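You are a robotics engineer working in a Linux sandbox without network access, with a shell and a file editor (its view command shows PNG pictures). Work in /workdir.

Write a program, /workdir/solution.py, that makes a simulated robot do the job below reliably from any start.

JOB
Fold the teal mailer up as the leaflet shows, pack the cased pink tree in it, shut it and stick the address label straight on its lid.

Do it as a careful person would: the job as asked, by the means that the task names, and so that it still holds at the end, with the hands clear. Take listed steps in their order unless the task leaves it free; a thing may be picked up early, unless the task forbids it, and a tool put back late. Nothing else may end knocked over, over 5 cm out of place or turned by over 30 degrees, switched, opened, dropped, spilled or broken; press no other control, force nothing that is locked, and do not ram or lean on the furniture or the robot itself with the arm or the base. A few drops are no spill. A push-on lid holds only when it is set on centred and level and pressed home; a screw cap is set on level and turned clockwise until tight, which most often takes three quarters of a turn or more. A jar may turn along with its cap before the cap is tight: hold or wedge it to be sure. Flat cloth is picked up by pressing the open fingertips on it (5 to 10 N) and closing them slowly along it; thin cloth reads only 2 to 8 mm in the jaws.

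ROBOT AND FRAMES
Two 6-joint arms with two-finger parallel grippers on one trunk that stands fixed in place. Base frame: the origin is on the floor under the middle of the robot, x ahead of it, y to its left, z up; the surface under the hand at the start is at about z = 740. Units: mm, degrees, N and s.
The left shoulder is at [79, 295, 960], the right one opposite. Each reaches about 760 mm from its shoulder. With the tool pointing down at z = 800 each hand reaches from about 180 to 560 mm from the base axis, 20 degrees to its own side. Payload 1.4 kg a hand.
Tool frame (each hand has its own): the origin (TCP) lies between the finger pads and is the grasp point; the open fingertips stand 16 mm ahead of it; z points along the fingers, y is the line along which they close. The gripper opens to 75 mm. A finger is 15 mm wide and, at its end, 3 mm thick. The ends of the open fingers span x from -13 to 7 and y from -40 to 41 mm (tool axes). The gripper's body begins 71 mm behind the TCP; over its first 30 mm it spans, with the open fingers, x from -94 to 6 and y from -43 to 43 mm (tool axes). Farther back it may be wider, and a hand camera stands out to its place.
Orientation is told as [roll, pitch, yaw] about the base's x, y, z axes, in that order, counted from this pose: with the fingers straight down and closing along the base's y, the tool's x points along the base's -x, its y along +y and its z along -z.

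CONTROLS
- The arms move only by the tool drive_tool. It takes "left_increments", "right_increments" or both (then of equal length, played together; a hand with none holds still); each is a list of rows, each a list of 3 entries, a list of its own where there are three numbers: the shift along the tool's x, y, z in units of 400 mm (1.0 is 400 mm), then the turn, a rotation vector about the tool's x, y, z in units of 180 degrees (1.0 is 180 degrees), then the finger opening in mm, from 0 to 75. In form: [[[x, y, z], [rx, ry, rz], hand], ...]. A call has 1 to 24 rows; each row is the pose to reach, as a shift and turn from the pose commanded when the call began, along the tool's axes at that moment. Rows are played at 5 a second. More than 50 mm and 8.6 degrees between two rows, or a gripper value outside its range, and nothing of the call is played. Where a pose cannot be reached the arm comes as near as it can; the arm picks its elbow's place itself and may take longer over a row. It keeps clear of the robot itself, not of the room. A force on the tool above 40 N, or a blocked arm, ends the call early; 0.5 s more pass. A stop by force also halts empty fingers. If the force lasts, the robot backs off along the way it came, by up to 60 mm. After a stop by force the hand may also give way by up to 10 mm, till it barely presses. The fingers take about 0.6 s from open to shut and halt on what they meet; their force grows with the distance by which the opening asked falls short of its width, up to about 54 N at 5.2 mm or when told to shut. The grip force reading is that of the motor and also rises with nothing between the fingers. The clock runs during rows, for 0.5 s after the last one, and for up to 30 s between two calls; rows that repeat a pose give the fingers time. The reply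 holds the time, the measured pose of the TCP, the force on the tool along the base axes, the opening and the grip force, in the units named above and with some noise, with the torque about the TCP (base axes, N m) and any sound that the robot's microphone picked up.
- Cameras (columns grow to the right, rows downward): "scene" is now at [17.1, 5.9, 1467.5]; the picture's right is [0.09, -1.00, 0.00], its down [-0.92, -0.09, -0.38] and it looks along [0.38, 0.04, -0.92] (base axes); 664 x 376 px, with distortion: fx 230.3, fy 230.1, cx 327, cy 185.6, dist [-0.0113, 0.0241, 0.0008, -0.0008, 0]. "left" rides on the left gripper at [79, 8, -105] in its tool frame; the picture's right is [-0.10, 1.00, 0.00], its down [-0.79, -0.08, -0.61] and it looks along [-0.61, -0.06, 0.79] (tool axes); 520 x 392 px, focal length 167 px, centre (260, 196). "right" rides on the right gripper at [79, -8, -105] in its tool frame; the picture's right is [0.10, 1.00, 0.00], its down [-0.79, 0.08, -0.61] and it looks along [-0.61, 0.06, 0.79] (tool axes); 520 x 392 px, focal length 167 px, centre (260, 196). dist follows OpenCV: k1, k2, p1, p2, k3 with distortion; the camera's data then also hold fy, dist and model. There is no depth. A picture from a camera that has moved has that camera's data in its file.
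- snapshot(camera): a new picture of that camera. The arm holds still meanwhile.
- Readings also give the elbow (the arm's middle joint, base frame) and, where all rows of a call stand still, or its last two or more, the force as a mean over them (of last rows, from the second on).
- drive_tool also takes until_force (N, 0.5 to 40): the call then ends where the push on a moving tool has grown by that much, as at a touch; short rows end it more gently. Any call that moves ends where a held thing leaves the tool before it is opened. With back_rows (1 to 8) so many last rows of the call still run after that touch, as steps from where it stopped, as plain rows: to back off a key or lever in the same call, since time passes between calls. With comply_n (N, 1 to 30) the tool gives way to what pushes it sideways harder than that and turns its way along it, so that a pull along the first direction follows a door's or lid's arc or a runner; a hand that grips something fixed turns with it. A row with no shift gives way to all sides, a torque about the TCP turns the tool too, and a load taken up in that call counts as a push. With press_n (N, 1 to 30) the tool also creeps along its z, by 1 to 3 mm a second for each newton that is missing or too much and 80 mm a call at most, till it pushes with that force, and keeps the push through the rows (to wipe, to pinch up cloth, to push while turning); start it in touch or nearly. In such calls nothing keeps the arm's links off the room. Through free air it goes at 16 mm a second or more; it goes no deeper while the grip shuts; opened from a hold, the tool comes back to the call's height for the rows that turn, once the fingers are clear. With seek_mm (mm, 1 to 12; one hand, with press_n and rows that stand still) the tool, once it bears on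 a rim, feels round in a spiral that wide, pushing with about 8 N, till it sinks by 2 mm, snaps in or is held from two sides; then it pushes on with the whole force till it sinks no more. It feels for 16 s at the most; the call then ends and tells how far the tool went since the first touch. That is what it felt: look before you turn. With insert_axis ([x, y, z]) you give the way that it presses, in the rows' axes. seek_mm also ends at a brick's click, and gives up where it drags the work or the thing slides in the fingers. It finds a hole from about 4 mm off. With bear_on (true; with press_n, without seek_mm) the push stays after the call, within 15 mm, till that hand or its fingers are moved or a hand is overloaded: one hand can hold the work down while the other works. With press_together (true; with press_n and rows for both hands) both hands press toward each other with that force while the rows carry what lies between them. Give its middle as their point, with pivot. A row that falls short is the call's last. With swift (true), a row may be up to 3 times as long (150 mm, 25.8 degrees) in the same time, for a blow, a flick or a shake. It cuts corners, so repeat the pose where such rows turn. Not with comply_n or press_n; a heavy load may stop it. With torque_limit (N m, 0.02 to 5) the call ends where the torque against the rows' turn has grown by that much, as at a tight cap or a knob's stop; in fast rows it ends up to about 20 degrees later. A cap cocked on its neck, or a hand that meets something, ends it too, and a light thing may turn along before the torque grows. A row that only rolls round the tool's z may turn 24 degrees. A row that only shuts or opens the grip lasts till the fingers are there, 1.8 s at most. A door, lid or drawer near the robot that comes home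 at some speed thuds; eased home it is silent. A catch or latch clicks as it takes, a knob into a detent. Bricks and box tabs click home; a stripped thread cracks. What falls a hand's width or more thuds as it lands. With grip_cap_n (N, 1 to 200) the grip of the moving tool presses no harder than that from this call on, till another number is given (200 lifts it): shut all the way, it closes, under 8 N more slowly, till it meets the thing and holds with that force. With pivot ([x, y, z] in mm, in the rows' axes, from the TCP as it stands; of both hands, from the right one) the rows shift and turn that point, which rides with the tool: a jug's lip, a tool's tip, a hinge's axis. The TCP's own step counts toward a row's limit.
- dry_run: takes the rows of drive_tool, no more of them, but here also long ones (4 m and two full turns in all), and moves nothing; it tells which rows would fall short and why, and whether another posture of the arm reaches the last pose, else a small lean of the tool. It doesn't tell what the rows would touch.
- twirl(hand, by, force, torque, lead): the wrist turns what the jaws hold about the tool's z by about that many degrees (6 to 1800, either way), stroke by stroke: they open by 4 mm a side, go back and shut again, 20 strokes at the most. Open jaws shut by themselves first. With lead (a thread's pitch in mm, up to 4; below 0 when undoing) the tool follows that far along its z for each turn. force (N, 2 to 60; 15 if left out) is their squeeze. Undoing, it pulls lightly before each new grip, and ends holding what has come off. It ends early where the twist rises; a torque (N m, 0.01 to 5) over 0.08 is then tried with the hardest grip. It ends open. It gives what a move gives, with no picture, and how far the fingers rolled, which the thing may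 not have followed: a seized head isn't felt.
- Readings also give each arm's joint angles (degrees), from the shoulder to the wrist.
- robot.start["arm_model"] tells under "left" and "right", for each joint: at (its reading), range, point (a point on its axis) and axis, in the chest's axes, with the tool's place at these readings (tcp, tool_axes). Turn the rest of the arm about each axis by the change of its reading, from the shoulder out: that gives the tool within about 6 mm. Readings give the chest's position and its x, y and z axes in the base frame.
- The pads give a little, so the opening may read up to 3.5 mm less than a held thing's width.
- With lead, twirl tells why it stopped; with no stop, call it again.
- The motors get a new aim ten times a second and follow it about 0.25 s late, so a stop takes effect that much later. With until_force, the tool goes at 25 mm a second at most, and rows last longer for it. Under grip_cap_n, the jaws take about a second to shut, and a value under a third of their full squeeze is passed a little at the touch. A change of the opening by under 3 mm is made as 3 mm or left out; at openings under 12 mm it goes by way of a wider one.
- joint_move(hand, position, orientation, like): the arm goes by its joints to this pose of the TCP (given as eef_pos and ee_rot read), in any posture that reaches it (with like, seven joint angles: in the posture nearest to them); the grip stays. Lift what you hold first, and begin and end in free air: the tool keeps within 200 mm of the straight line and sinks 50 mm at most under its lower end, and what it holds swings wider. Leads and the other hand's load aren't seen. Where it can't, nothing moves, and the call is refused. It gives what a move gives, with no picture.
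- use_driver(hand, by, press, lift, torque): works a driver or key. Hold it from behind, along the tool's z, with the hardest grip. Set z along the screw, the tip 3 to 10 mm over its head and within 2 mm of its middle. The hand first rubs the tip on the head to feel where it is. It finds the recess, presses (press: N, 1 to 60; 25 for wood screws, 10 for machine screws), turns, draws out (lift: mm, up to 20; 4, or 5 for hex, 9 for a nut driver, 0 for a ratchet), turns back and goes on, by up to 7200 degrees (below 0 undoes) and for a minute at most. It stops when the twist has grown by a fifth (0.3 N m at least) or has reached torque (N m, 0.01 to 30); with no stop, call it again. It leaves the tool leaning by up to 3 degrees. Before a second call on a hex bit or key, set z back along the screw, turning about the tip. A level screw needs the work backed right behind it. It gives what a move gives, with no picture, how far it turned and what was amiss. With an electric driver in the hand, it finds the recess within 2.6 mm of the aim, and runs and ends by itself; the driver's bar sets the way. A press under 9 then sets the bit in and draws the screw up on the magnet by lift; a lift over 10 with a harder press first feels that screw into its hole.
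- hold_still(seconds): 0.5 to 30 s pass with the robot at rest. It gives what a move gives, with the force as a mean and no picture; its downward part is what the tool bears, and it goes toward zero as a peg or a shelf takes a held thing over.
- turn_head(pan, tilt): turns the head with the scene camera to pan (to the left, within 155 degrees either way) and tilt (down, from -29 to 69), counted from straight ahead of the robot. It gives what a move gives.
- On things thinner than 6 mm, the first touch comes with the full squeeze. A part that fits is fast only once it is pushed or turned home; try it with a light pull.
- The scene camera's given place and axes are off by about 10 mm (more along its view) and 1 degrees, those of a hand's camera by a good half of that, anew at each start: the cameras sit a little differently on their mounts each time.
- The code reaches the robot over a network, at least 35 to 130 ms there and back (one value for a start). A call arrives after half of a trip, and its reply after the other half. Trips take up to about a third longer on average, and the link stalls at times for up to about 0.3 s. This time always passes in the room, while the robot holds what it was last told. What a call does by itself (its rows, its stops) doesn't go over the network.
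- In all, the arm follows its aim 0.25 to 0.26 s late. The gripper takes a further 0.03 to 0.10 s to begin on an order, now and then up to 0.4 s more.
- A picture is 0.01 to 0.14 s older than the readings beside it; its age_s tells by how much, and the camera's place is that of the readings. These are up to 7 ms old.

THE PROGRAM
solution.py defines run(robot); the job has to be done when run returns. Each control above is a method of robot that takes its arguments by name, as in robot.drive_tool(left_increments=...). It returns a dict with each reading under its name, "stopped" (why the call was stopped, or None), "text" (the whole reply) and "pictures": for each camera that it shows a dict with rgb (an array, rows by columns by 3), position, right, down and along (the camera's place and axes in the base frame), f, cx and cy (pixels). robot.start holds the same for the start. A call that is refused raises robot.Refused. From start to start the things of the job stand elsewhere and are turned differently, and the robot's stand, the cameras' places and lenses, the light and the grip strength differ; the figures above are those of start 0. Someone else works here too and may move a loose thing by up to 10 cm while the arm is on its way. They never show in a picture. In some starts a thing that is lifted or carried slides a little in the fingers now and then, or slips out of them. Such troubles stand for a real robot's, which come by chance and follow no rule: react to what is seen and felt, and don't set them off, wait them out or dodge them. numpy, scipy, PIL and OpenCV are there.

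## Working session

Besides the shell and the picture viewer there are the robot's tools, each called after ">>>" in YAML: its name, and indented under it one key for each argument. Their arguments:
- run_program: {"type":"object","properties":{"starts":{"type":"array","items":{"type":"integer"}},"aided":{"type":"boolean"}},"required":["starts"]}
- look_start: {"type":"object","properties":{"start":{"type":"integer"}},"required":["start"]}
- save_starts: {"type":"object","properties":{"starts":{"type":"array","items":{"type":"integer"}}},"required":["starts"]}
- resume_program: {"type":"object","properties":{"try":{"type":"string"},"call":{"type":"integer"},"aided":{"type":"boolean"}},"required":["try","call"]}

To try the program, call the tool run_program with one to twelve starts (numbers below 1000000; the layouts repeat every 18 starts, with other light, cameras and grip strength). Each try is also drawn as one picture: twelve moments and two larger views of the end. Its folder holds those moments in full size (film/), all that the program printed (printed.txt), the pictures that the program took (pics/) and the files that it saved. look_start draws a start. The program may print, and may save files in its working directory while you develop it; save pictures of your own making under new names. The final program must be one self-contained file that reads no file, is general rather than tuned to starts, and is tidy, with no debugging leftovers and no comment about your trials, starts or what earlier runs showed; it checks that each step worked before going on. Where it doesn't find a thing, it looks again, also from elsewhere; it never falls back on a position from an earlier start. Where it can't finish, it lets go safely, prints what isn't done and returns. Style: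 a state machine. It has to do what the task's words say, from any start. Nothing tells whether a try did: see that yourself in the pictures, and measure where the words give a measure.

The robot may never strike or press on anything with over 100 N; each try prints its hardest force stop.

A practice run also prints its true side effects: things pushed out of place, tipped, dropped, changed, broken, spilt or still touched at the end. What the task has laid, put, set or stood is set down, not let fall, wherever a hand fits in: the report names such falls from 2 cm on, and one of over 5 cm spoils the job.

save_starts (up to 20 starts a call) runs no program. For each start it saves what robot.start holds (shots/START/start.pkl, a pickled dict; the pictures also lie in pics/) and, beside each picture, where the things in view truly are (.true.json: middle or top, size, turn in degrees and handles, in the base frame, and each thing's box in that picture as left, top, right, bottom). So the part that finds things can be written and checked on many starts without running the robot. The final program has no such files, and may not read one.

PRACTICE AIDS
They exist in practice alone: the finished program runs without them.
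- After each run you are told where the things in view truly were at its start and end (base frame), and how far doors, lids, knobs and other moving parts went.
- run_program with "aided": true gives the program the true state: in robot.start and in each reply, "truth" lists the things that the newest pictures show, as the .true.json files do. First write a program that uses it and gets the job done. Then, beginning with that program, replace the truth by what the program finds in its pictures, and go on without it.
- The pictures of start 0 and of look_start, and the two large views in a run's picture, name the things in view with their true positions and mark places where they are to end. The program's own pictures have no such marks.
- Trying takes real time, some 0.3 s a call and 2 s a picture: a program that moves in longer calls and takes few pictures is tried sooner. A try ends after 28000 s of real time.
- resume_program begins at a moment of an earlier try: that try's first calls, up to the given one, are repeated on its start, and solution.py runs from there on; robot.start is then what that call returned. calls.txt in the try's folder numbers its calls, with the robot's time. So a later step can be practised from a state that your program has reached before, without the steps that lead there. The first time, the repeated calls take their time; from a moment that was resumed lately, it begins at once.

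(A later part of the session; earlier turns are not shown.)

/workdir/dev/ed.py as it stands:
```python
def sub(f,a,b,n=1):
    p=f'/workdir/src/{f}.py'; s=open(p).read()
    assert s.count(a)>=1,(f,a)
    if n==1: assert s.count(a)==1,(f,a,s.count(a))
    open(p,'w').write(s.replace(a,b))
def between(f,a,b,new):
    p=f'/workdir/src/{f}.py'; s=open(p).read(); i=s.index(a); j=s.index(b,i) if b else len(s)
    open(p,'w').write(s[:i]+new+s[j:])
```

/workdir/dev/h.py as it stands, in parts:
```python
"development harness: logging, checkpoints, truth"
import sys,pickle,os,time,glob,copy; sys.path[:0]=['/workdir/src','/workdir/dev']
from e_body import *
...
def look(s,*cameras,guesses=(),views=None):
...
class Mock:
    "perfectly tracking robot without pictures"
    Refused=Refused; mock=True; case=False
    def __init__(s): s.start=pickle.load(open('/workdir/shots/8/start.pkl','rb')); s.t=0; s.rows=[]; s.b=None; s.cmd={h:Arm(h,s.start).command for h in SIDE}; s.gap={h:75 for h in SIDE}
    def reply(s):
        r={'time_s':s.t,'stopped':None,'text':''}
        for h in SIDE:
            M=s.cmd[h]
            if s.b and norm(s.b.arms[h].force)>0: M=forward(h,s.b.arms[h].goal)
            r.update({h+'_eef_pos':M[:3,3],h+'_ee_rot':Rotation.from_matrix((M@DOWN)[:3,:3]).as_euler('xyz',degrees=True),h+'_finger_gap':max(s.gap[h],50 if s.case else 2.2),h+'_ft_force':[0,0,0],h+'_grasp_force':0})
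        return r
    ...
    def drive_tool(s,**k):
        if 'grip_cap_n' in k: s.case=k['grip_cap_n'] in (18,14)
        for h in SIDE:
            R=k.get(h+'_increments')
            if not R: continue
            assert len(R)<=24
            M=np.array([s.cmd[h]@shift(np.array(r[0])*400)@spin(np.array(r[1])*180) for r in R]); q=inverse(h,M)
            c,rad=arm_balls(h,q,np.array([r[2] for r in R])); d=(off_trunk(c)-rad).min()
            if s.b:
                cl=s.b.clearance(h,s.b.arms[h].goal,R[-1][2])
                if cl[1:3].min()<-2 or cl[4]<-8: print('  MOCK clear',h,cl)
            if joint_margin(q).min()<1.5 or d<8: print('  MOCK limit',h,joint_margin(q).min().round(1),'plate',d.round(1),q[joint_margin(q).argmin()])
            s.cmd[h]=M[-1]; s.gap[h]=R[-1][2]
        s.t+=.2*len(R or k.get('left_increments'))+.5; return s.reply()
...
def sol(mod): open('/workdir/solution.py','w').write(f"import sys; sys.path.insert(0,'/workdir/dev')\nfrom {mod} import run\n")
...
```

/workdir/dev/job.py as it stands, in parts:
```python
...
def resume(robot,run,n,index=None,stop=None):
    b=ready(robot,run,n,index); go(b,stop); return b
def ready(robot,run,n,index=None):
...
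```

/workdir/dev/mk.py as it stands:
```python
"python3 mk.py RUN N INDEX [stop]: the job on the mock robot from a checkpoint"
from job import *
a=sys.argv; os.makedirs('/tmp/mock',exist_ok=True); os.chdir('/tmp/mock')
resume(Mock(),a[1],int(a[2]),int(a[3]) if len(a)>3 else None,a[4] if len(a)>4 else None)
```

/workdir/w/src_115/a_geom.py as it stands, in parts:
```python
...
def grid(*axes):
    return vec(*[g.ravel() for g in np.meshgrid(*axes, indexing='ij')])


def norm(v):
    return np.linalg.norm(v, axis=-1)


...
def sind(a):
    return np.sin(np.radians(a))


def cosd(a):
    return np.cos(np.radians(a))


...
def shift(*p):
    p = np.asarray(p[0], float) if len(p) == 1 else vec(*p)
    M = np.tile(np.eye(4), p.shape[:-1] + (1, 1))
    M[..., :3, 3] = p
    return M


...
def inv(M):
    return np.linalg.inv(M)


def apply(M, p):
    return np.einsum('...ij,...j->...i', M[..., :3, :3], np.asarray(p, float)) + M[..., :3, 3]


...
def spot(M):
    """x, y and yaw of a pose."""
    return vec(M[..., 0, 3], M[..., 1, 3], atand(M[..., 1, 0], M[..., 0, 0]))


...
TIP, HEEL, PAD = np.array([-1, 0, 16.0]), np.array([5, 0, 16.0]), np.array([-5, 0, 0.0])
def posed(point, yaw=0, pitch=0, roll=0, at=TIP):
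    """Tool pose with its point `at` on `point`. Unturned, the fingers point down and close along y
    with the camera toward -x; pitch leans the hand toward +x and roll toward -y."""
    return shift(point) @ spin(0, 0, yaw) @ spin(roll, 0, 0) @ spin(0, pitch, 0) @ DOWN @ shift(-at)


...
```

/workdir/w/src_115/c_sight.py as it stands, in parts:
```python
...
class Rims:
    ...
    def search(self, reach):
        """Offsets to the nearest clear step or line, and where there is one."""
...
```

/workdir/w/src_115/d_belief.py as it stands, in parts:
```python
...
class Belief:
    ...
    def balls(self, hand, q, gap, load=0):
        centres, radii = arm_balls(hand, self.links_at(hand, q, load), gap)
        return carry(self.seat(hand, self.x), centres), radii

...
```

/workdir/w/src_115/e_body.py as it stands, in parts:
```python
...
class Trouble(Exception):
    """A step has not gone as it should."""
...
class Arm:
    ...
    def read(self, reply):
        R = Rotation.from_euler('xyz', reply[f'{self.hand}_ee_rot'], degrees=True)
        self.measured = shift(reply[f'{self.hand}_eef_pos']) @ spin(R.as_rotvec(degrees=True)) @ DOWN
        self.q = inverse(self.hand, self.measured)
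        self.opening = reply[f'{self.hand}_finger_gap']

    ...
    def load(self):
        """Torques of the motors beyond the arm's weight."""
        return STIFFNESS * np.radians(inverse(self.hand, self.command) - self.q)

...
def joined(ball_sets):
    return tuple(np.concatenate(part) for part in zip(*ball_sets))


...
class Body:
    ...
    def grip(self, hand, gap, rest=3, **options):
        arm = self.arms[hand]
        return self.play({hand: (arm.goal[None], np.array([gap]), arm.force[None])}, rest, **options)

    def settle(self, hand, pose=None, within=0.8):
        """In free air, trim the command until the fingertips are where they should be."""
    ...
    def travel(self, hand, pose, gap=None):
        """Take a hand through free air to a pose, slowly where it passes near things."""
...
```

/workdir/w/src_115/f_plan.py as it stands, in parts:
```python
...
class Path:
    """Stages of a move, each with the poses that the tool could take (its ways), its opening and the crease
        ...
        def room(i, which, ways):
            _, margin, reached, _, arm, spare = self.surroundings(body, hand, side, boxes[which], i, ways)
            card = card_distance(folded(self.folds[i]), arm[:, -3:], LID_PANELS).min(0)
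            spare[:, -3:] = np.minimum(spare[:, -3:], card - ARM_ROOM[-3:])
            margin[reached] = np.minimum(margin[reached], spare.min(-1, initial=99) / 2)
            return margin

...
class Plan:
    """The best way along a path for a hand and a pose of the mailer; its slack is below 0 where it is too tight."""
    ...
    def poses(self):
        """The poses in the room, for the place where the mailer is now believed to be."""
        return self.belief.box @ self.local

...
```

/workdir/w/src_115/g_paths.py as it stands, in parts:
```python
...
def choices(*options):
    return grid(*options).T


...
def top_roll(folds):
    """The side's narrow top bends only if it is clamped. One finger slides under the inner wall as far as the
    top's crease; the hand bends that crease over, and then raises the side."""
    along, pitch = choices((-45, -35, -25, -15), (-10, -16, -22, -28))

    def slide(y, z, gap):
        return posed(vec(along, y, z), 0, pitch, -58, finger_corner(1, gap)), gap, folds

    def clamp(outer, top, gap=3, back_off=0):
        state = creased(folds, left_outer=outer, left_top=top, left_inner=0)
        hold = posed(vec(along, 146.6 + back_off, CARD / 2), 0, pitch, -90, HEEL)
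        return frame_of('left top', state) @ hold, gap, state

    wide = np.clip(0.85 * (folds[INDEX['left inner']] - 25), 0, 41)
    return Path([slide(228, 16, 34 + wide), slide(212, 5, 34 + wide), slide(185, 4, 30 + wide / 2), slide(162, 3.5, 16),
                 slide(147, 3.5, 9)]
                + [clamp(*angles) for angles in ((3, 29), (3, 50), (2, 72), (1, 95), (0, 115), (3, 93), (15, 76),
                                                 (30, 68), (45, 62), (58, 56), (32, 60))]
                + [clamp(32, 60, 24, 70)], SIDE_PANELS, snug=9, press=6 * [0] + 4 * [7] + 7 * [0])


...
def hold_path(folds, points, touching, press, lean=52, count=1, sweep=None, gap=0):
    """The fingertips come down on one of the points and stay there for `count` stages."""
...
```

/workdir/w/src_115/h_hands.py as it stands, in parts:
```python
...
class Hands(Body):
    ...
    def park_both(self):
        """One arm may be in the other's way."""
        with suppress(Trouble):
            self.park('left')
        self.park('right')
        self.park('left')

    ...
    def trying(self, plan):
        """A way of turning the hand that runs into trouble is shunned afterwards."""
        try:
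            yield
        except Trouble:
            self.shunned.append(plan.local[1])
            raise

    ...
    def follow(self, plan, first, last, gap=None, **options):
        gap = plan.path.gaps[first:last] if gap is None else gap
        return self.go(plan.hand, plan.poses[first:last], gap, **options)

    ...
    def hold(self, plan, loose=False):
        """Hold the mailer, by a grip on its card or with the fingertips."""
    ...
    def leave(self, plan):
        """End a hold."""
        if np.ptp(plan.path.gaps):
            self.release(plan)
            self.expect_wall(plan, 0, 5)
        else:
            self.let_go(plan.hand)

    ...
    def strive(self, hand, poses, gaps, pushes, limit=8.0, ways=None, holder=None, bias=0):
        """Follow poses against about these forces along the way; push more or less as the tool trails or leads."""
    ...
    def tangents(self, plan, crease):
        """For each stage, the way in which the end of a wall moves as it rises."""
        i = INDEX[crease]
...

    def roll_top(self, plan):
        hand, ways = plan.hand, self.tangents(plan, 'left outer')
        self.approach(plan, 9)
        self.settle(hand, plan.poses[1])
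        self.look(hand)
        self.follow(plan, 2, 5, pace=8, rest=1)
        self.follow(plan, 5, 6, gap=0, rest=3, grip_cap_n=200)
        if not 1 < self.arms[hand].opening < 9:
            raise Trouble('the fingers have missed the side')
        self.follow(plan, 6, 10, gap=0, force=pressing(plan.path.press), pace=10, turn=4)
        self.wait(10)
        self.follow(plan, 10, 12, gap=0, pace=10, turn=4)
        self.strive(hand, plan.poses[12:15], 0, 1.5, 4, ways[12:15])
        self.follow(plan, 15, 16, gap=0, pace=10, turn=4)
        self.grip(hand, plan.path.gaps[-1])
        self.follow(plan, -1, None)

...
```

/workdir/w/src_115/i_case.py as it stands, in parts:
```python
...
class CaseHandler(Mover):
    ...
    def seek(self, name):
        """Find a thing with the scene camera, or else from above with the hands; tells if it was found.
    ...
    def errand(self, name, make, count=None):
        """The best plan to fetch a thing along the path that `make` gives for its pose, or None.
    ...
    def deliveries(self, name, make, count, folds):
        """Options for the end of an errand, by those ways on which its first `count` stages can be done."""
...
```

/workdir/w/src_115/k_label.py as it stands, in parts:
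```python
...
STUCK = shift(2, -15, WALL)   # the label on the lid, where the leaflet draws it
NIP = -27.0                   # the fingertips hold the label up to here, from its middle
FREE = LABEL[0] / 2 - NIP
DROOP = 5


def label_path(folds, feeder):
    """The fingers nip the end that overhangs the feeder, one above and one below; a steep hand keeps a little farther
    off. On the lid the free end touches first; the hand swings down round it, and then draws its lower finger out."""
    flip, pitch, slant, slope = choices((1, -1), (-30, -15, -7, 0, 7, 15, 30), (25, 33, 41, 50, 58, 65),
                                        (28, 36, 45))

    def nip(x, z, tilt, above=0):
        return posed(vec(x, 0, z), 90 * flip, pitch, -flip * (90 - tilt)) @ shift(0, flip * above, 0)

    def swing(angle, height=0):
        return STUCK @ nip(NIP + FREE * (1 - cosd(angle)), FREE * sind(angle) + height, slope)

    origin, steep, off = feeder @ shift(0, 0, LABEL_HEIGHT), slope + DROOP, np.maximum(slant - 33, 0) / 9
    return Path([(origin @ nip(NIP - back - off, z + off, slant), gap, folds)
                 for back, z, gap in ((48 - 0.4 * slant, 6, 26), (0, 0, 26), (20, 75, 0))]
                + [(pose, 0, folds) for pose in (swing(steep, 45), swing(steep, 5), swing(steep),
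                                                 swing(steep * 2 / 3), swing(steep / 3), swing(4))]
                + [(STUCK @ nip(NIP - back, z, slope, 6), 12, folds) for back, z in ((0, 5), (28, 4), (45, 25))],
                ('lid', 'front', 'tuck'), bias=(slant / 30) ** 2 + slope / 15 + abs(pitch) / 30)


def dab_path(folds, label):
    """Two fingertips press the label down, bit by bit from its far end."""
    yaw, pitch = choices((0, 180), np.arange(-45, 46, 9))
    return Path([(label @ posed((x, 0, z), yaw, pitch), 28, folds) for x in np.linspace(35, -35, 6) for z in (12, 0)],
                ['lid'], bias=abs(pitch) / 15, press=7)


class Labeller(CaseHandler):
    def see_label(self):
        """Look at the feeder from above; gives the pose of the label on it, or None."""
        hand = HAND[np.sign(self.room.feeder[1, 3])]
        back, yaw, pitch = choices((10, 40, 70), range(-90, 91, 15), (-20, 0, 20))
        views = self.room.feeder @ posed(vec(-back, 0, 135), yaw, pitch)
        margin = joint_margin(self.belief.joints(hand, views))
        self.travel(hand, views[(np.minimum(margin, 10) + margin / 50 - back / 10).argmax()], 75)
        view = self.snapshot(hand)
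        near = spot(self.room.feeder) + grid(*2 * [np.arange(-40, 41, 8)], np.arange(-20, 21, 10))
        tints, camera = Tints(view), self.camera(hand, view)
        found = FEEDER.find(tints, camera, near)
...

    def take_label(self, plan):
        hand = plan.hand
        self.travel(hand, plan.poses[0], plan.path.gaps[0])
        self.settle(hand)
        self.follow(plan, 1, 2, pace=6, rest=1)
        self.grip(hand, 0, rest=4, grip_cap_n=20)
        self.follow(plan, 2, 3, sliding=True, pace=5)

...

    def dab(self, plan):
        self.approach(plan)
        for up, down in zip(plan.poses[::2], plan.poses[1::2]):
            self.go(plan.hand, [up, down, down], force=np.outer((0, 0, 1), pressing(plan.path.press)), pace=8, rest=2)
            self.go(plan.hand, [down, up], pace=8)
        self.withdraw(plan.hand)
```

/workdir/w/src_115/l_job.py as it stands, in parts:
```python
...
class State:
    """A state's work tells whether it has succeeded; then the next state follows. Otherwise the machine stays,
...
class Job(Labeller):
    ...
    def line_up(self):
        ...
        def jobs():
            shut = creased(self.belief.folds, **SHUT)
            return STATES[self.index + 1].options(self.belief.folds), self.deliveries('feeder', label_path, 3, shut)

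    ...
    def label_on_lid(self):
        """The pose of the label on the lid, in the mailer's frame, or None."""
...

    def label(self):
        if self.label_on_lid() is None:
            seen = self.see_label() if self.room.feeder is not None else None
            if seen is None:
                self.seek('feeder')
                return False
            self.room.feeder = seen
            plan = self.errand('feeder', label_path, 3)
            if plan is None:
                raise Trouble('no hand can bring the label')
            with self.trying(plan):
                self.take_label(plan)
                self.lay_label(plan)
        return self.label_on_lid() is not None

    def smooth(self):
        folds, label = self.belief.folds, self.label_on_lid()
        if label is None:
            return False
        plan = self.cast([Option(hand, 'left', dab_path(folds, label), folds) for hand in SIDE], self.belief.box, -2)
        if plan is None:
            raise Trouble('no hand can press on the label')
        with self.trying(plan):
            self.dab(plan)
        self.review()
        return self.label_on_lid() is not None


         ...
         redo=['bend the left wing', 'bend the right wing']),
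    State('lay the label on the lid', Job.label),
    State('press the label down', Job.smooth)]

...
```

```bash
cd /workdir; echo empty; cat runs/11[1235]*/log.txt | grep "strive<poke" | grep -o "gap 0>[-0-9.]*" | sort | uniq -c | sort -k3 | head -12; echo label;  cat runs/11[1235]*/log.txt | grep "settle<lay_label\|travel<lay_label" | grep -o "gap 0>[-0-9.]*" | sort | uniq -c; sed -n 1,211p src/j_mover.py
```

```text
empty
   1211 gap 0>0.0
     10 gap 0>1.9
    107 gap 0>2.0
     40 gap 0>2.1
    265 gap 0>2.2
     23 gap 0>2.3
     53 gap 0>2.4
      8 gap 0>2.5
label
      4 gap 0>0.0
      6 gap 0>0.2
     23 gap 0>0.3
     24 gap 0>0.4
      6 gap 0>0.5
from itertools import chain, product
from h_hands import *

# ---------------------------------------------------------------------------
# Bringing the mailer to where the hands can work on it
# ---------------------------------------------------------------------------

SPACING = np.array([20.0, 20.0, 10.0])
LATTICE = (np.arange(240, 521, SPACING[0]), np.arange(-160, 321, SPACING[1]), np.arange(-180, 180, SPACING[2]))
SPOTS = grid(*LATTICE)
BOXES = on_table(*SPOTS.T)
EFFORT = np.array([1, 1, 2.5])   # mm of a fingertip's way for a mm or a degree of the mailer's
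NEAREST = 320                    # nearer to the trunk than this, a hand hardly gets at the front wall
DRAG_POINTS = np.array([(0, 115, CARD), (0, -115, CARD), (-25, 0, CARD), (175, 50, CARD), (175, -50, CARD)])


def difference(spots, start):
    d = spots - start
    return vec(d[..., 0], d[..., 1], wrap(d[..., 2]))


def lattice_links():
    """Pairs of neighbouring spots."""
    index = np.arange(len(SPOTS)).reshape([len(axis) for axis in LATTICE])
    pairs = np.vstack([np.c_[index.ravel(), np.roll(index, step, (0, 1, 2)).ravel()]
                       for step in grid(*3 * [(-1, 0, 1)]).astype(int) if step.any()])
    return pairs[(abs(difference(SPOTS[pairs[:, 0]], SPOTS[pairs[:, 1]])) <= SPACING).all(1)]


LINKS = lattice_links()


class Option:
    """One way to share a job out: a path for one hand, and makers of paths on which the other could hold the mailer."""

    def __init__(self, hand, side, path, folds, holds=()):
        self.hand, self.side, self.path, self.needs_hold = hand, side, path, bool(holds)
        self.mirror, self.folds, self.makers = SAME_SIDE[OTHER[hand]], folds, holds
        self.sweep = Sweep(path.folds[:, SAME_SIDE[side]][:, self.mirror])

    @cached_property
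    def holds(self):
        return [hold for make in self.makers if (hold := make(self.folds[self.mirror], self.sweep))]

    def headroom(self, body, boxes):
        """How far the moving card stays from the plate and the things on the table."""
        points = carry(boxes @ MIRROR[OTHER[self.hand]], self.sweep.points[::-8, ::6].reshape(-1, 3))
        return np.minimum(beyond(PLATE, points), body.room.obstacles(points)).min(-1, initial=99) - 5

    def leeway(self, body, boxes):
        room, other = self.path.leeway(body, self.hand, self.side, boxes), OTHER[self.hand]
        for i in np.flatnonzero(room > 0):
            room[i] = min(room[i], self.headroom(body, boxes[i]))
        held = np.full(len(boxes), 0.0 if self.needs_hold else 12.0)
        for hold in self.holds:
            short = held < np.minimum(room, 5)
            held[short] = np.maximum(held[short], hold.leeway(body, other, other, boxes[short]))
        return np.minimum(room, held)


class Mover(Hands):
    def overview(self):
        """A picture of the scene with both hands out of the way, and its camera's pose."""
        self.park_both()
        view = self.snapshot('scene')
        return view, self.camera('scene', view)

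    def review(self, guesses=()):
        """Look at the mailer, and search the table if it is not where it should be."""
        view, camera = self.overview()
        views = {'scene': view, **{hand: self.snapshot(hand) for hand in SIDE}}
        if not self.look(guesses=guesses, views=views).good:
            found = find_mailer(view, camera, self.belief.folds, self.both_arms(), spot(self.belief.box), 60)
            self.belief.expect_box(found, 8, 4)
            if not self.look(guesses=guesses, views=views).good:
                raise Trouble('the mailer is not to be made out')

    def free_round(self, boxes, folds):
        """How far the mailer at these poses is from other things, or from tipping off the table."""
        points = apply(folded(folds)[RIM_PANEL[::5]], RIM[::5])
        support = carry(boxes, grid((-25, 25), (-60, 60), [0]))[..., 0].min(-1) - self.room.edge
        parts = (carry(part, points) for part in np.array_split(boxes, 1 + len(boxes) // 1000))
        things = [np.minimum(self.room.obstacles(part), beyond(PLATE, part)).min(-1) for part in parts]
        return np.minimum(np.concatenate(things), support)

    def routes(self):
        """Room round the mailer at each spot, the cost of getting there, and the spot before."""
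        free = self.free_round(BOXES, self.belief.folds)
        toll = 1 + 4 * np.exp(-np.maximum(free, -12) / 8) + 1e3 * (free < -8)
        near = norm(difference(SPOTS, spot(self.belief.box)) * EFFORT)
        first = np.flatnonzero(near < near.min() + 20)
        lengths = np.r_[norm(difference(*SPOTS[LINKS.T]) * EFFORT), near[first] + 1]
        sources, targets = np.r_[LINKS[:, 0], 0 * first + len(SPOTS)], np.r_[LINKS[:, 1], first]
        graph = csr_array((lengths * toll[targets], (sources, targets)), 2 * (len(SPOTS) + 1,))
        cost, before = csgraph.dijkstra(graph, indices=len(SPOTS), return_predecessors=True)
        return free, cost[:-1], before

    def route(self, goal, before):
        """Poses from the present one to a spot, smoothed and evenly spaced."""
        steps = [goal]
        while before[steps[0]] < len(SPOTS):
            steps.insert(0, before[steps[0]])
        spots = np.vstack([spot(self.belief.box), SPOTS[steps]])
        spots[:, 2] = np.unwrap(spots[:, 2], period=360)
        spots[1:-1] = (spots[:-2] + 2 * spots[1:-1] + spots[2:]) / 4
        way = np.r_[0, np.cumsum(norm(np.diff(spots, axis=0) * EFFORT))]
        marks = np.linspace(0, way[-1], int(way[-1] / 35) + 2)
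        return on_table(*[np.interp(marks, way, column) for column in spots.T])

    def drag_plans(self, boxes):
        """Plans for a fingertip of each hand on the flat card, well apart, or None."""
        folds, stages = self.belief.folds, np.array([blend(boxes[0], box, 1 / FOLLOWED) for box in (boxes[0], *boxes)])
        tips = carry(boxes, DRAG_POINTS)
        flat = (abs(DRAG_POINTS[:, 0]) < 59) | (self.belief.fold('back') < 4)
        usable = np.flatnonzero(flat & (tips[..., 0].min(0) > self.room.edge + 15))
        awkward = abs(tips[..., 0] - 400).max(0)
        pairs = [(a, b) for a in usable for b in usable if (tips[:, a, 1] - tips[:, b, 1]).min() > 50]
        pairs.sort(key=lambda p: awkward[list(p)].sum() - 1.5 * norm(DRAG_POINTS[p[0]] - DRAG_POINTS[p[1]]))
        for pair in pairs[:4]:
            plans, others = [], NOBODY
            for hand, point in zip(SIDE, DRAG_POINTS[list(pair)]):
                path = hold_path(folds, [point], ('bottom', 'lid', 'left outer', 'right outer'), 7, 42, len(boxes))
                plans.append(Plan(self, hand, 'left', path, stages, others))
                if plans[-1].slack < 0:
                    break
                others = plans[-1].balls()
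            else:
                return plans

    def steer_plan(self, boxes):
        plans = [Plan(self, hand, hand, handle_path(self.folds(hand), len(boxes)), np.concatenate([boxes[:1], boxes]),
                      self.balls(OTHER[hand])) for hand in SIDE]
        return min((plan for plan in plans if plan.slack >= 0), key=lambda plan: plan.cost, default=None)

    def advance(self, boxes):
        """Move the mailer along as much of a route as the hands can follow in one go; tells if that was all of it."""
        upright = self.belief.fold('front') > 60
        for count in range(min(len(boxes), 12 if upright else 5), 1, -1):
            plans = (self.steer_plan if upright else self.drag_plans)(boxes[:count])
            if plans:
                (self.steer if upright else self.drag)(plans, boxes[1:count])
                return count == len(boxes)
        raise Trouble('no hand can move the mailer')

    def bring(self, goal):
        """Move the mailer to a spot of the lattice, or as near as a few goes bring it."""
        for _ in range(9):
            arrived = self.advance(self.route(goal, self.routes()[2]))
            self.review()
            if arrived and norm(difference(SPOTS[goal], spot(self.belief.box)) * EFFORT) < 18:
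                return

    def cast(self, options, box, tolerance):
        """A plan for the working hand, with one for its holder where the option asks for it, or None.
        The holder makes way for the worker if it can, else the worker for the holder."""
        plans = [(Plan(self, option.hand, option.side, option.path, box,
                       NOBODY if option.needs_hold else self.balls(OTHER[option.hand])), option)
                 for option in options if option.headroom(self, box) >= tolerance]
        plans = sorted((pair for pair in plans if pair[0].slack >= tolerance), key=lambda pair: pair[0].cost)
        for worker_yields, (plan, option) in product((False, True), plans):
            if not option.needs_hold:
                return plan
            hand, worker = OTHER[plan.hand], NOBODY if worker_yields else joined(plan.balls())
            for path in option.holds:
                holder = Plan(self, hand, hand, path, box, (len(path.gaps) - 1) * [NOBODY] + [worker])
                if holder.slack >= tolerance:
                    work = Plan(self, plan.hand, plan.side, plan.path, box, holder.balls()[-1]) if worker_yields else plan
                    if work.slack >= tolerance:
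                        work.holder = holder
                        return work

    def ill_luck(self, spots):
        """How often the present job has failed at about these spots."""
        return sum(np.exp(-(norm(difference(spots, bad) * EFFORT) / 60) ** 2) for bad in self.mishaps)

    def best_spot(self, options, later):
        """A spot that suits these options, and as many of the jobs that follow as can share it."""
        free, cost, _ = self.routes()
        spots = np.flatnonzero((free > 8) & (cost < 5e3) & (abs(SPOTS[:, 2]) <= 60))
        rooms = [np.full(len(SPOTS), 99.0)]
        for job in chain([options], later):
            room = np.full(len(SPOTS), -99.0)
            room[spots] = np.max([option.leeway(self, BOXES[spots]) for option in job], 0)
            spots = spots[room[spots] > 1]
            if not len(spots):
                break
            rooms.append(np.minimum(rooms[-1], room))
        merit = np.sum([np.where(room > 1, 6 + np.minimum(room, 12) / len(rooms), 0) for room in rooms[1:]], 0) - cost / 60
        merit -= 20 * self.ill_luck(SPOTS) + np.maximum(NEAREST - SPOTS[:, 0], 0)
        merit[(rooms[1:] or [0 * cost])[0] <= 1] = -np.inf
        for tolerance in (0, -2):
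            left = merit.copy()
            for _ in range(min(100, np.isfinite(merit).sum())):
                goal = left.argmax()
                if self.cast(options, BOXES[goal], tolerance):
                    return goal
                left -= 4 * np.exp(-(norm(difference(SPOTS, SPOTS[goal]) * EFFORT) / 45) ** 2)
                left[goal] = -np.inf
        raise Trouble('there is no place where the hands can do it')

    def arrange(self, options, later=()):
        """A plan for a job; the mailer is first moved if it does not lie well for any of the options,
        or if the job keeps failing where it lies."""
        if self.ill_luck(spot(self.belief.box)) > 1.5:
            self.bring(self.best_spot(options(), later))
        for tolerance in (-0.5, -2, -2.5):
            plan = self.cast(options(), self.belief.box, tolerance)
            if plan:
                return plan
            self.bring(self.best_spot(options(), later))
        raise Trouble('the mailer does not come to lie where the hands can do it')
```

```bash
cd /workdir/dev; export OMP_NUM_THREADS=1 OPENBLAS_NUM_THREADS=1; python3 - <<'E'
from ed import *
between('k_label',"FREE = LABEL[0] / 2 - NIP","def dab_path",'''FREE = LABEL[0] / 2 - NIP
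OVERHANG = 31.0               # so much of the label is clear of the feeder, and can swing up
DROOP = 5


def label_path(folds, feeder):
    """The lower finger swings the end that overhangs the feeder up into the slant of the hand, which then nips it.
    On the lid the free end touches first; the hand swings down round it, and then draws its lower finger out."""
    flip, pitch, slant, slope = choices((1, -1), (-30, -15, -7, 0, 7, 15, 30), (25, 33, 41, 50, 58, 65),
                                        (28, 36, 45))

    def nip(x, z, tilt, above=0):
        return posed(vec(x, 0, z), 90 * flip, pitch, -flip * (90 - tilt)) @ shift(0, flip * above, 0)

    def scoop(short, above=0, way=(0, 0, 0)):
        """The fingers point at the feeder's lip, or past it."""
        lip = OVERHANG - LABEL[0] / 2
        return feeder @ shift(way) @ nip(lip, LABEL_HEIGHT, slant, above) @ shift(0, 0, -short)

    def swing(angle, height=0):
        return STUCK @ nip(NIP + FREE * (1 - cosd(angle)), FREE * sind(angle) + height, slope)

    steep, held = slope + DROOP, OVERHANG - LABEL[0] / 2 - NIP
    under = np.clip(OVERHANG * cosd(slant) - 12, 7, held), 4.5 + slant / 10 - OVERHANG * sind(slant)
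    return Path([(pose, 26, folds) for pose in (scoop(*under, vec(0.4 * slant - 48, 0, 6)), scoop(*under),
                                                scoop(held + np.maximum(slant - 50, 0) / 2), scoop(held))]
                + [(pose, 0, folds) for pose in (scoop(held, 0, (-20, 0, 70)), swing(steep, 45), swing(steep, 5),
                                                 swing(steep), swing(steep * 2 / 3), swing(steep / 3), swing(4))]
                + [(STUCK @ nip(NIP - back, z, slope, 6), 12, folds) for back, z in ((0, 5), (28, 4), (45, 25))],
                ('lid', 'front', 'tuck'), bias=(slant / 30) ** 2 + slope / 15 + abs(pitch) / 30)


''')
between('k_label',"    def take_label(self, plan):","    def dab(self, plan):",'''    def holds_label(self):
        return self.carrier is not None and 0.1 < self.arms[self.carrier.hand].opening < 1.5

    def take_label(self, plan):
        """The jaws may jolt the arm to a stop as they meet the label, and have it all the same."""
        hand = plan.hand
        self.travel(hand, plan.poses[0], plan.path.gaps[0])
        self.settle(hand)
        self.follow(plan, 1, 2, pace=6, rest=1)
        self.follow(plan, 2, 4, sliding=True, pace=4, rest=1)
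        self.carrier = plan
        with suppress(Trouble):
            self.grip(hand, 0, rest=4, grip_cap_n=20)
        self.follow(plan, 4, 5, sliding=True, pace=5)

    def lay_label(self, plan):
        """The other hand, if it can, pins the label down while the fingers are drawn off its glue."""
        hand, other = plan.hand, OTHER[plan.hand]
        self.travel(hand, plan.poses[5])
        self.look(hand)
        self.settle(hand, plan.poses[6])
        self.follow(plan, 7, 11, sliding=True, pace=4, rest=1)
        path = hold_path(self.belief.folds, apply(STUCK, grid((10, 22), [0], [0])), ['lid'], press=6)
        pin = Plan(self, other, 'left', path, self.belief.box, joined(plan.balls()[10:]))
        try:
            if pin.slack > -2:
                self.hold(pin)
        finally:
            self.follow(plan, 11, 12, sliding=True, rest=2, grip_cap_n=200)
            for i in (12, 13):
                self.follow(plan, i, i + 1, sliding=True, pace=4, rest=1)
        if pin.slack > -2:
            self.leave(pin)

''')
sub('k_label',"class Labeller(CaseHandler):\n","class Labeller(CaseHandler):\n    carrier = None   # the plan by which the label was last taken\n\n")
between('l_job',"    def label(self):","    def smooth(self):",'''    def fetch_label(self):
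        if self.holds_label() or self.label_on_lid() is not None:
            return True
        seen = self.see_label() if self.room.feeder is not None else None
        if seen is None:
            self.seek('feeder')
            return False
        self.room.feeder = seen
        plan = self.errand('feeder', label_path, 5)
        if plan is None:
            raise Trouble('no hand can bring the label')
        with self.trying(plan):
            self.take_label(plan)
        return self.holds_label()

    def stick_label(self):
        if self.holds_label():
            self.lay_label(self.carrier)
        return self.label_on_lid() is not None

''')
sub('l_job',"self.deliveries('feeder', label_path, 3, shut)","self.deliveries('feeder', label_path, 5, shut)")
sub('l_job',"    State('lay the label on the lid', Job.label),\n","    State('take the label', Job.fetch_label),\n    State('lay the label on the lid', Job.stick_label, tries=4, redo=['take the label']),\n")
sub('h_hands',"""        self.follow(plan, 2, 5, pace=8, rest=1)
        self.follow(plan, 5, 6, gap=0, rest=3, grip_cap_n=200)
""","""        self.follow(plan, 2, 4, pace=8)
        self.strive(hand, plan.poses[4:5], plan.path.gaps[4], 1, 7, [inward])
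        if self.lag(hand, inward)[0] > 3.5:
            raise Trouble('the finger has not slid under the side')
        self.follow(plan, 5, 6, gap=0, rest=3, grip_cap_n=200)
""")
sub('h_hands',"""    def roll_top(self, plan):
        hand, ways = plan.hand, self.tangents(plan, 'left outer')
""","""    def roll_top(self, plan):
        \"\"\"The finger has to get all the way under the top, or the inner wall's crease takes the bend.\"\"\"
        hand, ways = plan.hand, self.tangents(plan, 'left outer')
        inward = -(self.belief.box @ MIRROR[plan.side])[:3, 1]
""")
sub('g_paths',"slide(147, 3.5, 9)]","slide(148.5, 3.5, 9)]")
E
python3 - <<'E'
import re
s=open('/workdir/dev/h.py').read()
s=s.replace("50 if s.case else 2.2)","50 if s.case else s.thin)").replace("mock=True; case=False","mock=True; case=False; thin=2.2").replace("s.case=k['grip_cap_n'] in (18,14)","s.case=k['grip_cap_n'] in (18,14); s.thin=.4 if k['grip_cap_n']==20 else 2.2")
open('/workdir/dev/h.py','w').write(s)
import sys; sys.path[:0]=['/workdir/src']
from l_job import *
np.set_printoptions(precision=1,suppress=True,linewidth=200)
p=label_path(np.zeros(len(PANELS)),shift(300,0,0))
flip,pitch,slant,slope=choices((1, -1), (-30, -15, -7, 0, 7, 15, 30), (25, 33, 41, 50, 58, 65),(28, 36, 45))
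for k in np.flatnonzero((pitch==0)&(slope==28)&(flip==1)):
    print(slant[k])
    for i in range(5):
        g=p.gaps[i]/2; print('   ',[(apply(p.poses[i,k],TIP+(0,s*g,0))-(300,0,75))[[0,2]] for s in (-1,0,1)])
E
```

```text
25.0
    [array([-55.5,  29.7]), array([-61. ,  17.9]), array([-66.5,   6.1])]
    [array([-17.5,  23.7]), array([-23. ,  11.9]), array([-28.5,   0.1])]
    [array([-20.1,  18.1]), array([-25.6,   6.3]), array([-31.1,  -5.4])]
    [array([-20.1,  18.1]), array([-25.6,   6.3]), array([-31.1,  -5.4])]
    [array([-45.6,  76.3]), array([-45.6,  76.3]), array([-45.6,  76.3])]
33.0
    [array([-46.5,  32.1]), array([-53.6,  21.2]), array([-60.7,  10.3])]
    [array([-11.7,  26.1]), array([-18.8,  15.2]), array([-25.9,   4.3])]
    [array([-17.5,  19.1]), array([-24.6,   8.2]), array([-31.7,  -2.7])]
    [array([-17.5,  19.1]), array([-24.6,   8.2]), array([-31.7,  -2.7])]
    [array([-44.6,  78.2]), array([-44.6,  78.2]), array([-44.6,  78.2])]
41.0
    [array([-36. ,  32.1]), array([-44.5,  22.3]), array([-53. ,  12.5])]
    [array([-4.4, 26.1]), array([-12.9,  16.3]), array([-21.4,   6.5])]
    [array([-14.8,  19.7]), array([-23.3,   9.8]), array([-31.8,   0. ])]
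    [array([-14.8,  19.7]), array([-23.3,   9.8]), array([-31.8,   0. ])]
    [array([-43.3,  79.8]), array([-43.3,  79.8]), array([-43.3,  79.8])]
50.0
    [array([-24.2,  29.6]), array([-34.2,  21.2]), array([-44.1,  12.9])]
    [array([ 3.8, 23.6]), array([-6.2, 15.2]), array([-16.1,   6.9])]
    [array([-11.7,  19.8]), array([-21.6,  11.5]), array([-31.6,   3.1])]
    [array([-11.7,  19.8]), array([-21.6,  11.5]), array([-31.6,   3.1])]
    [array([-41.6,  81.5]), array([-41.6,  81.5]), array([-41.6,  81.5])]
58.0
    [array([-15.9,  27.3]), array([-26.9,  20.4]), array([-38. ,  13.5])]
    [array([ 8.9, 21.3]), array([-2.1, 14.4]), array([-13.2,   7.5])]
    [array([-11.,  23.]), array([-22.1,  16.1]), array([-33.1,   9.2])]
    [array([-8.9, 19.6]), array([-19.9,  12.7]), array([-31. ,   5.8])]
    [array([-39.9,  82.7]), array([-39.9,  82.7]), array([-39.9,  82.7])]
65.0
    [array([-9.7, 25.1]), array([-21.5,  19.6]), array([-33.2,  14.1])]
    [array([12.3, 19.1]), array([ 0.5, 13.6]), array([-11.2,   8.1])]
    [array([-9.7, 25.9]), array([-21.5,  20.4]), array([-33.3,  14.9])]
    [array([-6.6, 19.1]), array([-18.3,  13.6]), array([-30.1,   8.1])]
    [array([-38.3,  83.6]), array([-38.3,  83.6]), array([-38.3,  83.6])]
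```

```bash
cd /workdir/dev; export OMP_NUM_THREADS=1 OPENBLAS_NUM_THREADS=1; python3 - <<'E'
import sys; sys.path[:0]=['/workdir/src']
from l_job import *
np.set_printoptions(precision=1,suppress=True,linewidth=200)
p=label_path(np.zeros(len(PANELS)),shift(300,0,0))
flip,pitch,slant,slope=choices((1, -1), (-30, -15, -7, 0, 7, 15, 30), (25, 33, 41, 50, 58, 65),(28, 36, 45))
for k in np.flatnonzero((pitch==0)&(slope==28)&(slant==25)):
    print(flip[k])
    for i in range(7,14):
        g=p.gaps[i]/2; print('   ',[(apply(inv(STUCK)@p.poses[i,k],TIP+(0,s*g,0)))[[0,2]] for s in (-1,0,1)])
E
grep -n "def posed" -A8 ../src/a_geom.py; awk '/^## .* shut the lid/{f=1} f' ../runs/115_start51/log.txt | grep "lay_label\|hold" | cut -c1-150
```

```text
1.0
    [array([-15.7,  38.1]), array([-15.7,  38.1]), array([-15.7,  38.1])]
    [array([-21.9,  26.2]), array([-21.9,  26.2]), array([-21.9,  26.2])]
    [array([-25.7,  13.4]), array([-25.7,  13.4]), array([-25.7,  13.4])]
    [array([-26.8,   4.9]), array([-26.8,   4.9]), array([-26.8,   4.9])]
    [array([-27.,   5.]), array([-29.8,  -0.3]), array([-32.6,  -5.6])]
    [array([-55.,   4.]), array([-57.8,  -1.3]), array([-60.6,  -6.6])]
    [array([-72.,  25.]), array([-74.8,  19.7]), array([-77.6,  14.4])]
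-1.0
    [array([-15.7,  38.1]), array([-15.7,  38.1]), array([-15.7,  38.1])]
    [array([-21.9,  26.2]), array([-21.9,  26.2]), array([-21.9,  26.2])]
    [array([-25.7,  13.4]), array([-25.7,  13.4]), array([-25.7,  13.4])]
    [array([-26.8,   4.9]), array([-26.8,   4.9]), array([-26.8,   4.9])]
    [array([-32.6,  -5.6]), array([-29.8,  -0.3]), array([-27.,   5.])]
    [array([-60.6,  -6.6]), array([-57.8,  -1.3]), array([-55.,   4.])]
    [array([-77.6,  14.4]), array([-74.8,  19.7]), array([-72.,  25.])]
199:def posed(point, yaw=0, pitch=0, roll=0, at=TIP):
200-    """Tool pose with its point `at` on `point`. Unturned, the fingers point down and close along y
201-    with the camera toward -x; pitch leans the hand toward +x and roll toward -y."""
202-    return shift(point) @ spin(0, 0, yaw) @ spin(roll, 0, 0) @ spin(0, pitch, 0) @ DOWN @ shift(-at)
203-
204-
205-FINGER_BALLS = np.array([(x, y, z, r) for z, y, r, xs in (
206-    (13, 0, 3.5, (3, -5)), (5, 0, 4.5, (2, -7, -14)), (-6, 1, 6, (1, -10, -21)),
207-    (-19, 3, 8, (0, -14, -27)), (-34, 6, 10, (-2, -20, -37)), (-52, 11, 13, (-4, -24, -44, -64)))
1204 r [-8.3 -14.7 150.2] err [-0.5 0.3 -1.2] rot [-0 1 1] F [2 2 -2] gap 0>0.4 29N travel<lay_label
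1206 r [-9.8 -14.9 110.1] err [-1.9 0.1 -1.4] rot [-0 1 1] F [2 2 -4] gap 0>0.4 28N settle<lay_label
1207 r [-8.2 -14.5 108.9] err [-0.3 0.6 -2.5] rot [0 0 0] F [2 3 -2] gap 0>0.4 28N settle<lay_label
1208 r [-8.4 -15.3 108.6] err [-0.6 -0.3 -2.8] rot [-0 1 0] F [1 3 0] gap 0>0.4 28N settle<lay_label
1209 r [-8.1 -14.6 113.2] err [-0.2 0.4 1.8] rot [-0 -0 -0] F [1 1 0] gap 0>0.4 28N settle<lay_label
1210 r [-7.0 -13.8 112.7] err [0.8 1.2 1.3] rot [0 -1 0] F [2 1 -1] gap 0>0.4 28N settle<lay_label
1211 r [-24.6 -14.9 65.9] err [0.2 0.1 0.6] rot [0 0 0] F [-0 1 -4] gap 0>0.4 29N lay_label<label
1217 l [21.3 -17.3 65.2] err [-2.0 2.2 -0.9] rot [0 0 -0] F [2 -3 -1] gap 0>0.0 40N tighten<hold
1219 r [-26.3 -15.3 64.0] err [2.2 -0.3 3.4] rot [-0 -1 0] F [0 2 -2] gap 12>12.3 0N lay_label<label
1220 r [-52.0 -13.0 65.3] err [4.6 2.0 5.6] rot [1 -1 1] F [-1 2 -4] gap 12>12.3 0N lay_label<label
1221 r [-74.1 -15.3 80.4] err [-0.6 -0.3 -0.3] rot [0 1 1] F [-0 4 -4] gap 12>12.3 0N lay_label<label
```

```bash
cd /workdir/dev; export OMP_NUM_THREADS=1 OPENBLAS_NUM_THREADS=1; python3 - <<'E'
from ed import *
sub('k_label',"4.5 + slant / 10 - OVERHANG * sind(slant)","OVERHANG * sind(slant) - 4.5 - slant / 10")
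import sys; sys.path[:0]=['/workdir/src']
from l_job import *
np.set_printoptions(precision=1,suppress=True,linewidth=200)
p=label_path(np.zeros(len(PANELS)),shift(300,0,0))
flip,pitch,slant,slope=choices((1, -1), (-30, -15, -7, 0, 7, 15, 30), (25, 33, 41, 50, 58, 65),(28, 36, 45))
for k in np.flatnonzero((pitch==0)&(slope==28)&(flip==1)):
    print(slant[k],*[' '.join(str((apply(p.poses[i,k],TIP+(0,s*p.gaps[i]/2,0))-(300,0,75))[[0,2]]) for s in (-1,1))+' |' for i in range(4)])
E
cat > tl.py <<'E'
"label plans for all saved states after the lid was shut"
from job import *
import re
flip,pitch,slant,slope=choices((1, -1), (-30, -15, -7, 0, 7, 15, 30), (25, 33, 41, 50, 58, 65),(28, 36, 45))
for f in sorted(glob.glob('/workdir/runs/11*/printed.txt')):
    m=re.search(r'(\d+)-\d+ \[25\]',open(f).read())
    if not m: continue
    run=f.split('/')[3]; b=ready(Mock(),run,int(m.group(1)),25)
    p=b.errand('feeder',label_path,5); k=p and p.ways[0]
    print(run,spot(b.room.feeder),spot(b.belief.box),p and (p.hand,flip[k],pitch[k],slant[k],slope[k],round(p.slack,1)))
E
python3 tl.py
```

```text
25.0 [-60.7  18.6] [-71.7  -5. ] | [-22.7  12.6] [-33.7 -11. ] | [-20.1  18.1] [-31.1  -5.4] | [-20.1  18.1] [-31.1  -5.4] |
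33.0 [-56.4  16.9] [-70.6  -4.9] | [-21.6  10.9] [-35.8 -10.9] | [-17.5  19.1] [-31.7  -2.7] | [-17.5  19.1] [-31.7  -2.7] |
41.0 [-51.4  14.4] [-68.4  -5.2] | [-19.8   8.4] [-36.8 -11.2] | [-14.8  19.7] [-31.8   0. ] | [-14.8  19.7] [-31.8   0. ] |
50.0 [-46.1  11.3] [-66.   -5.4] | [-18.1   5.3] [-38.  -11.4] | [-11.7  19.8] [-31.6   3.1] | [-11.7  19.8] [-31.6   3.1] |
58.0 [-43.   10.4] [-65.1  -3.4] | [-18.2   4.4] [-40.3  -9.4] | [-11.  23.] [-33.1   9.2] | [-8.9 19.6] [-31.    5.8] |
65.0 [-40.7  10.6] [-64.2  -0.4] | [-18.7   4.6] [-42.2  -6.4] | [-9.7 25.9] [-33.3  14.9] | [-6.6 19.1] [-30.1   8.1] |
111_start39 [ 444.  -255.4   -8. ] [402.6  58.2  29.9] ('left', np.float64(-1.0), np.float64(-15.0), np.float64(25.0), np.float64(28.0), np.float64(0.9))
112_start22 [ 392.6 -258.     9.9] [371.6   4.   28.5] ('right', np.float64(-1.0), np.float64(15.0), np.float64(33.0), np.float64(36.0), np.float64(0.2))
112_start23 [ 570.  -322.    15.7] [409.5 -75.1  50.4] ('right', np.float64(-1.0), np.float64(0.0), np.float64(25.0), np.float64(28.0), np.float64(12.5))
112_start26 [ 569.  -282.6   18. ] [ 388.4 -102.9   19.4] ('right', np.float64(1.0), np.float64(0.0), np.float64(25.0), np.float64(45.0), np.float64(9.1))
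112_start28 [ 426.6 -355.    -4.2] [403.4  21.8  39.7] ('right', np.float64(-1.0), np.float64(15.0), np.float64(33.0), np.float64(28.0), np.float64(3.6))
112_start54 [ 550.4 -189.    15. ] [381.3 -41.4  30.2] ('right', np.float64(1.0), np.float64(0.0), np.float64(25.0), np.float64(36.0), np.float64(2.6))
112_start70 [ 499.6 -269.4    5.6] [383.4 -41.9  30.2] ('right', np.float64(1.0), np.float64(0.0), np.float64(25.0), np.float64(36.0), np.float64(3.1))
112_start97 [ 321.  -286.6    8.3] [402.7 -82.7  30.1] ('right', np.float64(1.0), np.float64(0.0), np.float64(65.0), np.float64(36.0), np.float64(2.7))
113_start45 [ 459.  -311.4  -10.7] [417.9 -39.5  30. ] ('right', np.float64(1.0), np.float64(0.0), np.float64(25.0), np.float64(28.0), np.float64(0.7))
113_start47 [ 627.6 -271.   -11.3] [371.8 -39.3  10.7] ('right', np.float64(1.0), np.float64(0.0), np.float64(25.0), np.float64(45.0), np.float64(8.2))
113_start48 [ 383.  -206.4  -13. ] [366.2  13.6  19.2] ('left', np.float64(-1.0), np.float64(0.0), np.float64(33.0), np.float64(45.0), np.float64(6.7))
113_start49 [ 390.6 -338.     1.3] [381.7 -16.4  29.5] ('right', np.float64(-1.0), np.float64(15.0), np.float64(33.0), np.float64(36.0), np.float64(2.4))
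115_start115 [ 322.3 -292.4    8.7] [381.   -2.8  29.6] ('right', np.float64(-1.0), np.float64(15.0), np.float64(58.0), np.float64(36.0), np.float64(2.6))
115_start120 [ 382.  -205.   -11.1] [363.5 -18.5  19.9] ('left', np.float64(-1.0), np.float64(0.0), np.float64(33.0), np.float64(45.0), np.float64(5.9))
115_start51 [ 386.6 -267.    -3. ] [395.3 -63.5  29.9] ('right', np.float64(1.0), np.float64(15.0), np.float64(33.0), np.float64(36.0), np.float64(0.2))
```

```bash
cd /workdir/dev; export OMP_NUM_THREADS=1 OPENBLAS_NUM_THREADS=1; python3 - <<'E'
from ed import *
sub('l_job',"""        plan = self.errand('feeder', label_path, 5)
        if plan is None:
""","""        plan = self.errand('feeder', label_path, 5)
        if plan is None:
            self.park_both()
            plan = self.errand('feeder', label_path, 5)
        if plan is None:
""")
E
ls -t *.py | head -30 | tr '\n' ' '; grep -l "resume(" *.py | tail -5; for f in $(ls -t $(grep -l "resume(robot" *.py) | head -3); do echo "## $f"; head -c 900 $f; done; grep -n "^9[23][0-9] " ../runs/115_start115/calls.txt | sed -n 8,16p; tail -3 ../runs/115_start115/calls.txt; ls ../runs/115_start115/ck9* ../runs/115_start120/ck10* ../runs/115_start131/ck4*
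```

```text
tl.py h.py t89.py t88.py t87.py t86.py t85.py t84.py job.py t83.py t82.py t81.py t80.py t79.py t78.py t77.py t76.py t75.py x26.py t73.py t74.py t72.py t71.py x25.py t70.py t69.py e6.py t67.py e5.py t68.py job.py
mk.py
t42.py
t43.py
## job.py
"logging wrapper round the whole job"
from h import *
import h, l_job, traceback, resource
from l_job import *
VERB[0]=0
def ypr(M): return Rotation.from_matrix((M@DOWN)[...,:3,:3]).as_euler('ZXY',degrees=True)[...,[0,2,1]].round().astype(int).tolist()
def mock(b): return getattr(b.robot.r,'mock',0) is True
def wrapm(cls,name,post=None,pre=None):
    f=getattr(cls,name)
    def g(s,*a,**k):
        t=time.time()
        if pre: pre(s,*a)
        r=f(s,*a,**k)
        if post: post(s,r,time.time()-t,*a)
        return r
    setattr(cls,name,g)
wrapm(Mover,'best_spot',lambda s,r,t,*a:print('  spot',SPOTS[r],f'{t:.0f}s'))
wrapm(Mover,'arrange',lambda s,p,t,*a:print('  use',p.hand[0]+p.side[0],f'{p.slack:.0f}',ypr(p.local[[1,-1]]),*(('hold',p.holder.path.touching[0],int(p.holder.path.gaps[0]),f'{p.holder.slack:.0f}') if p.holder else ()),'at',spot(s.belief.box).round(),f'{t:.0f}s'))
wrapm(Mo927:927 1563.8 s drive_tool
928:928 1563.9 s snapshot
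929:929 1564.0 s snapshot
930:930 1564.0 s snapshot
931:931 1564.7 s snapshot
932:932 1567.1 s drive_tool
933:933 1568.7 s drive_tool
934:934 1568.7 s snapshot
935:935 1570.7 s drive_tool
988 1636.4 s snapshot
989 1638.8 s drive_tool
990 1638.8 s snapshot
../runs/115_start115/ck902.pkl
../runs/115_start115/ck930.pkl
../runs/115_start115/ck949.pkl
../runs/115_start115/ck955.pkl
../runs/115_start115/ck960.pkl
../runs/115_start115/ck965.pkl
../runs/115_start115/ck970.pkl
../runs/115_start115/ck975.pkl
../runs/115_start115/ck980.pkl
../runs/115_start115/ck985.pkl
../runs/115_start120/ck1031.pkl
../runs/115_start120/ck1051.pkl
../runs/115_start120/ck1080.pkl
../runs/115_start131/ck439.pkl
../runs/115_start131/ck47.pkl
../runs/115_start131/ck470.pkl
```

```bash
cd /workdir/dev; export OMP_NUM_THREADS=1 OPENBLAS_NUM_THREADS=1; cat >> job.py <<'E'
def pick(robot,*cases):
    "resume whichever of (run, call, index, stop) this try was begun from"
    def off(c):
        v=pickle.load(open(f'/workdir/runs/{c[0]}/fit{c[1]:03d}.pkl','rb'))[2]
        return min(norm(v[k].given[:3,3]-p['position']) for k,p in robot.start['pictures'].items() if k in v)
    c=min(cases,key=off); print('resuming',c,off(c)); return resume(robot,*c)
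E
cat > x30.py <<'E'
from job import *
def run(robot): pick(robot,('115_start115',930,25,None),('115_start120',1080,25,None),('115_start131',470,13,'pack the tree'))
E
ls ../runs/115_start115/fit930.pkl ../runs/115_start120/fit1080.pkl ../runs/115_start131/fit470.pkl; python3 mk.py 115_start115 930 25; python3 mk.py 115_start131 470 13 'pack the tree'; python3 -c "import h; h.sol('x30')"
```

```text
../runs/115_start115/fit930.pkl
../runs/115_start120/fit1080.pkl
../runs/115_start131/fit470.pkl
  MOCK clear right [150.2  -5.5  63.4  34.5 503.1]
930-940 [25] take the label: True | front ?/89 back ?/91 lid ?/91 tuck ?/89 Lfear ?/90 Lbear ?/90 Louter ?/90 Ltop ?/80 Linner ?/100 Lwing ?/89 Rfear ?/90 Rbear ?/90 Router ?/90 Rtop ?/80 Rinner ?/100 Rwing ?/89 | est 381 -3 30 0s 148M
940-958 [26] lay the label on the lid: True |  | est 381 -3 30 1s 156M
958-979 [27] press the label down: True |  | est 381 -3 30 0s 156M
The mailer is folded, packed, shut and labelled.
  use ll 1 [[0, -22, -58], [0, -22, 2]] hold front 26 6 at [ 421. -158.  -30.] 0s
470-503 [13] crease the top of the left side: True | front ?/78 back ?/58 Lfear ?/75 Lbear ?/77 Louter ?/24 Ltop ?/52 Linner ?/20 Rfear ?/77 Rbear ?/78 Rinner ?/25 | est 421 -158 -30 1s 148M
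  use ll 5 [[0, -40, -42], [0, -40, 0]] hold left back ear 26 2 at [ 421. -158.  -30.] 0s
503-566 [14] close the left side: True | front ?/89 back ?/86 Lfear ?/90 Lbear ?/90 Louter ?/90 Ltop ?/80 Linner ?/100 | est 420 -158 -30 1s 148M
  spot [ 420. -160.   10.] 7s
  advance 577 4 True [ 420. -160.   10.] 0s
  use rr 2 [[0, -28, 58], [0, -28, -2]] hold front 26 8 at [ 420. -160.   10.] 8s
566-615 [16] crease the top of the right side: True | Router ?/24 Rtop ?/52 Rinner ?/20 | est 420 -160 10 9s 260M
  use rr 11 [[0, -30, 42], [0, -30, 0]] hold front 26 12 at [ 420. -160.   10.] 0s
615-677 [17] close the right side: True | Rfear ?/90 Rbear ?/90 Router ?/90 Rtop ?/80 Rinner ?/100 | est 419 -159 10 1s 260M
halt 677
```

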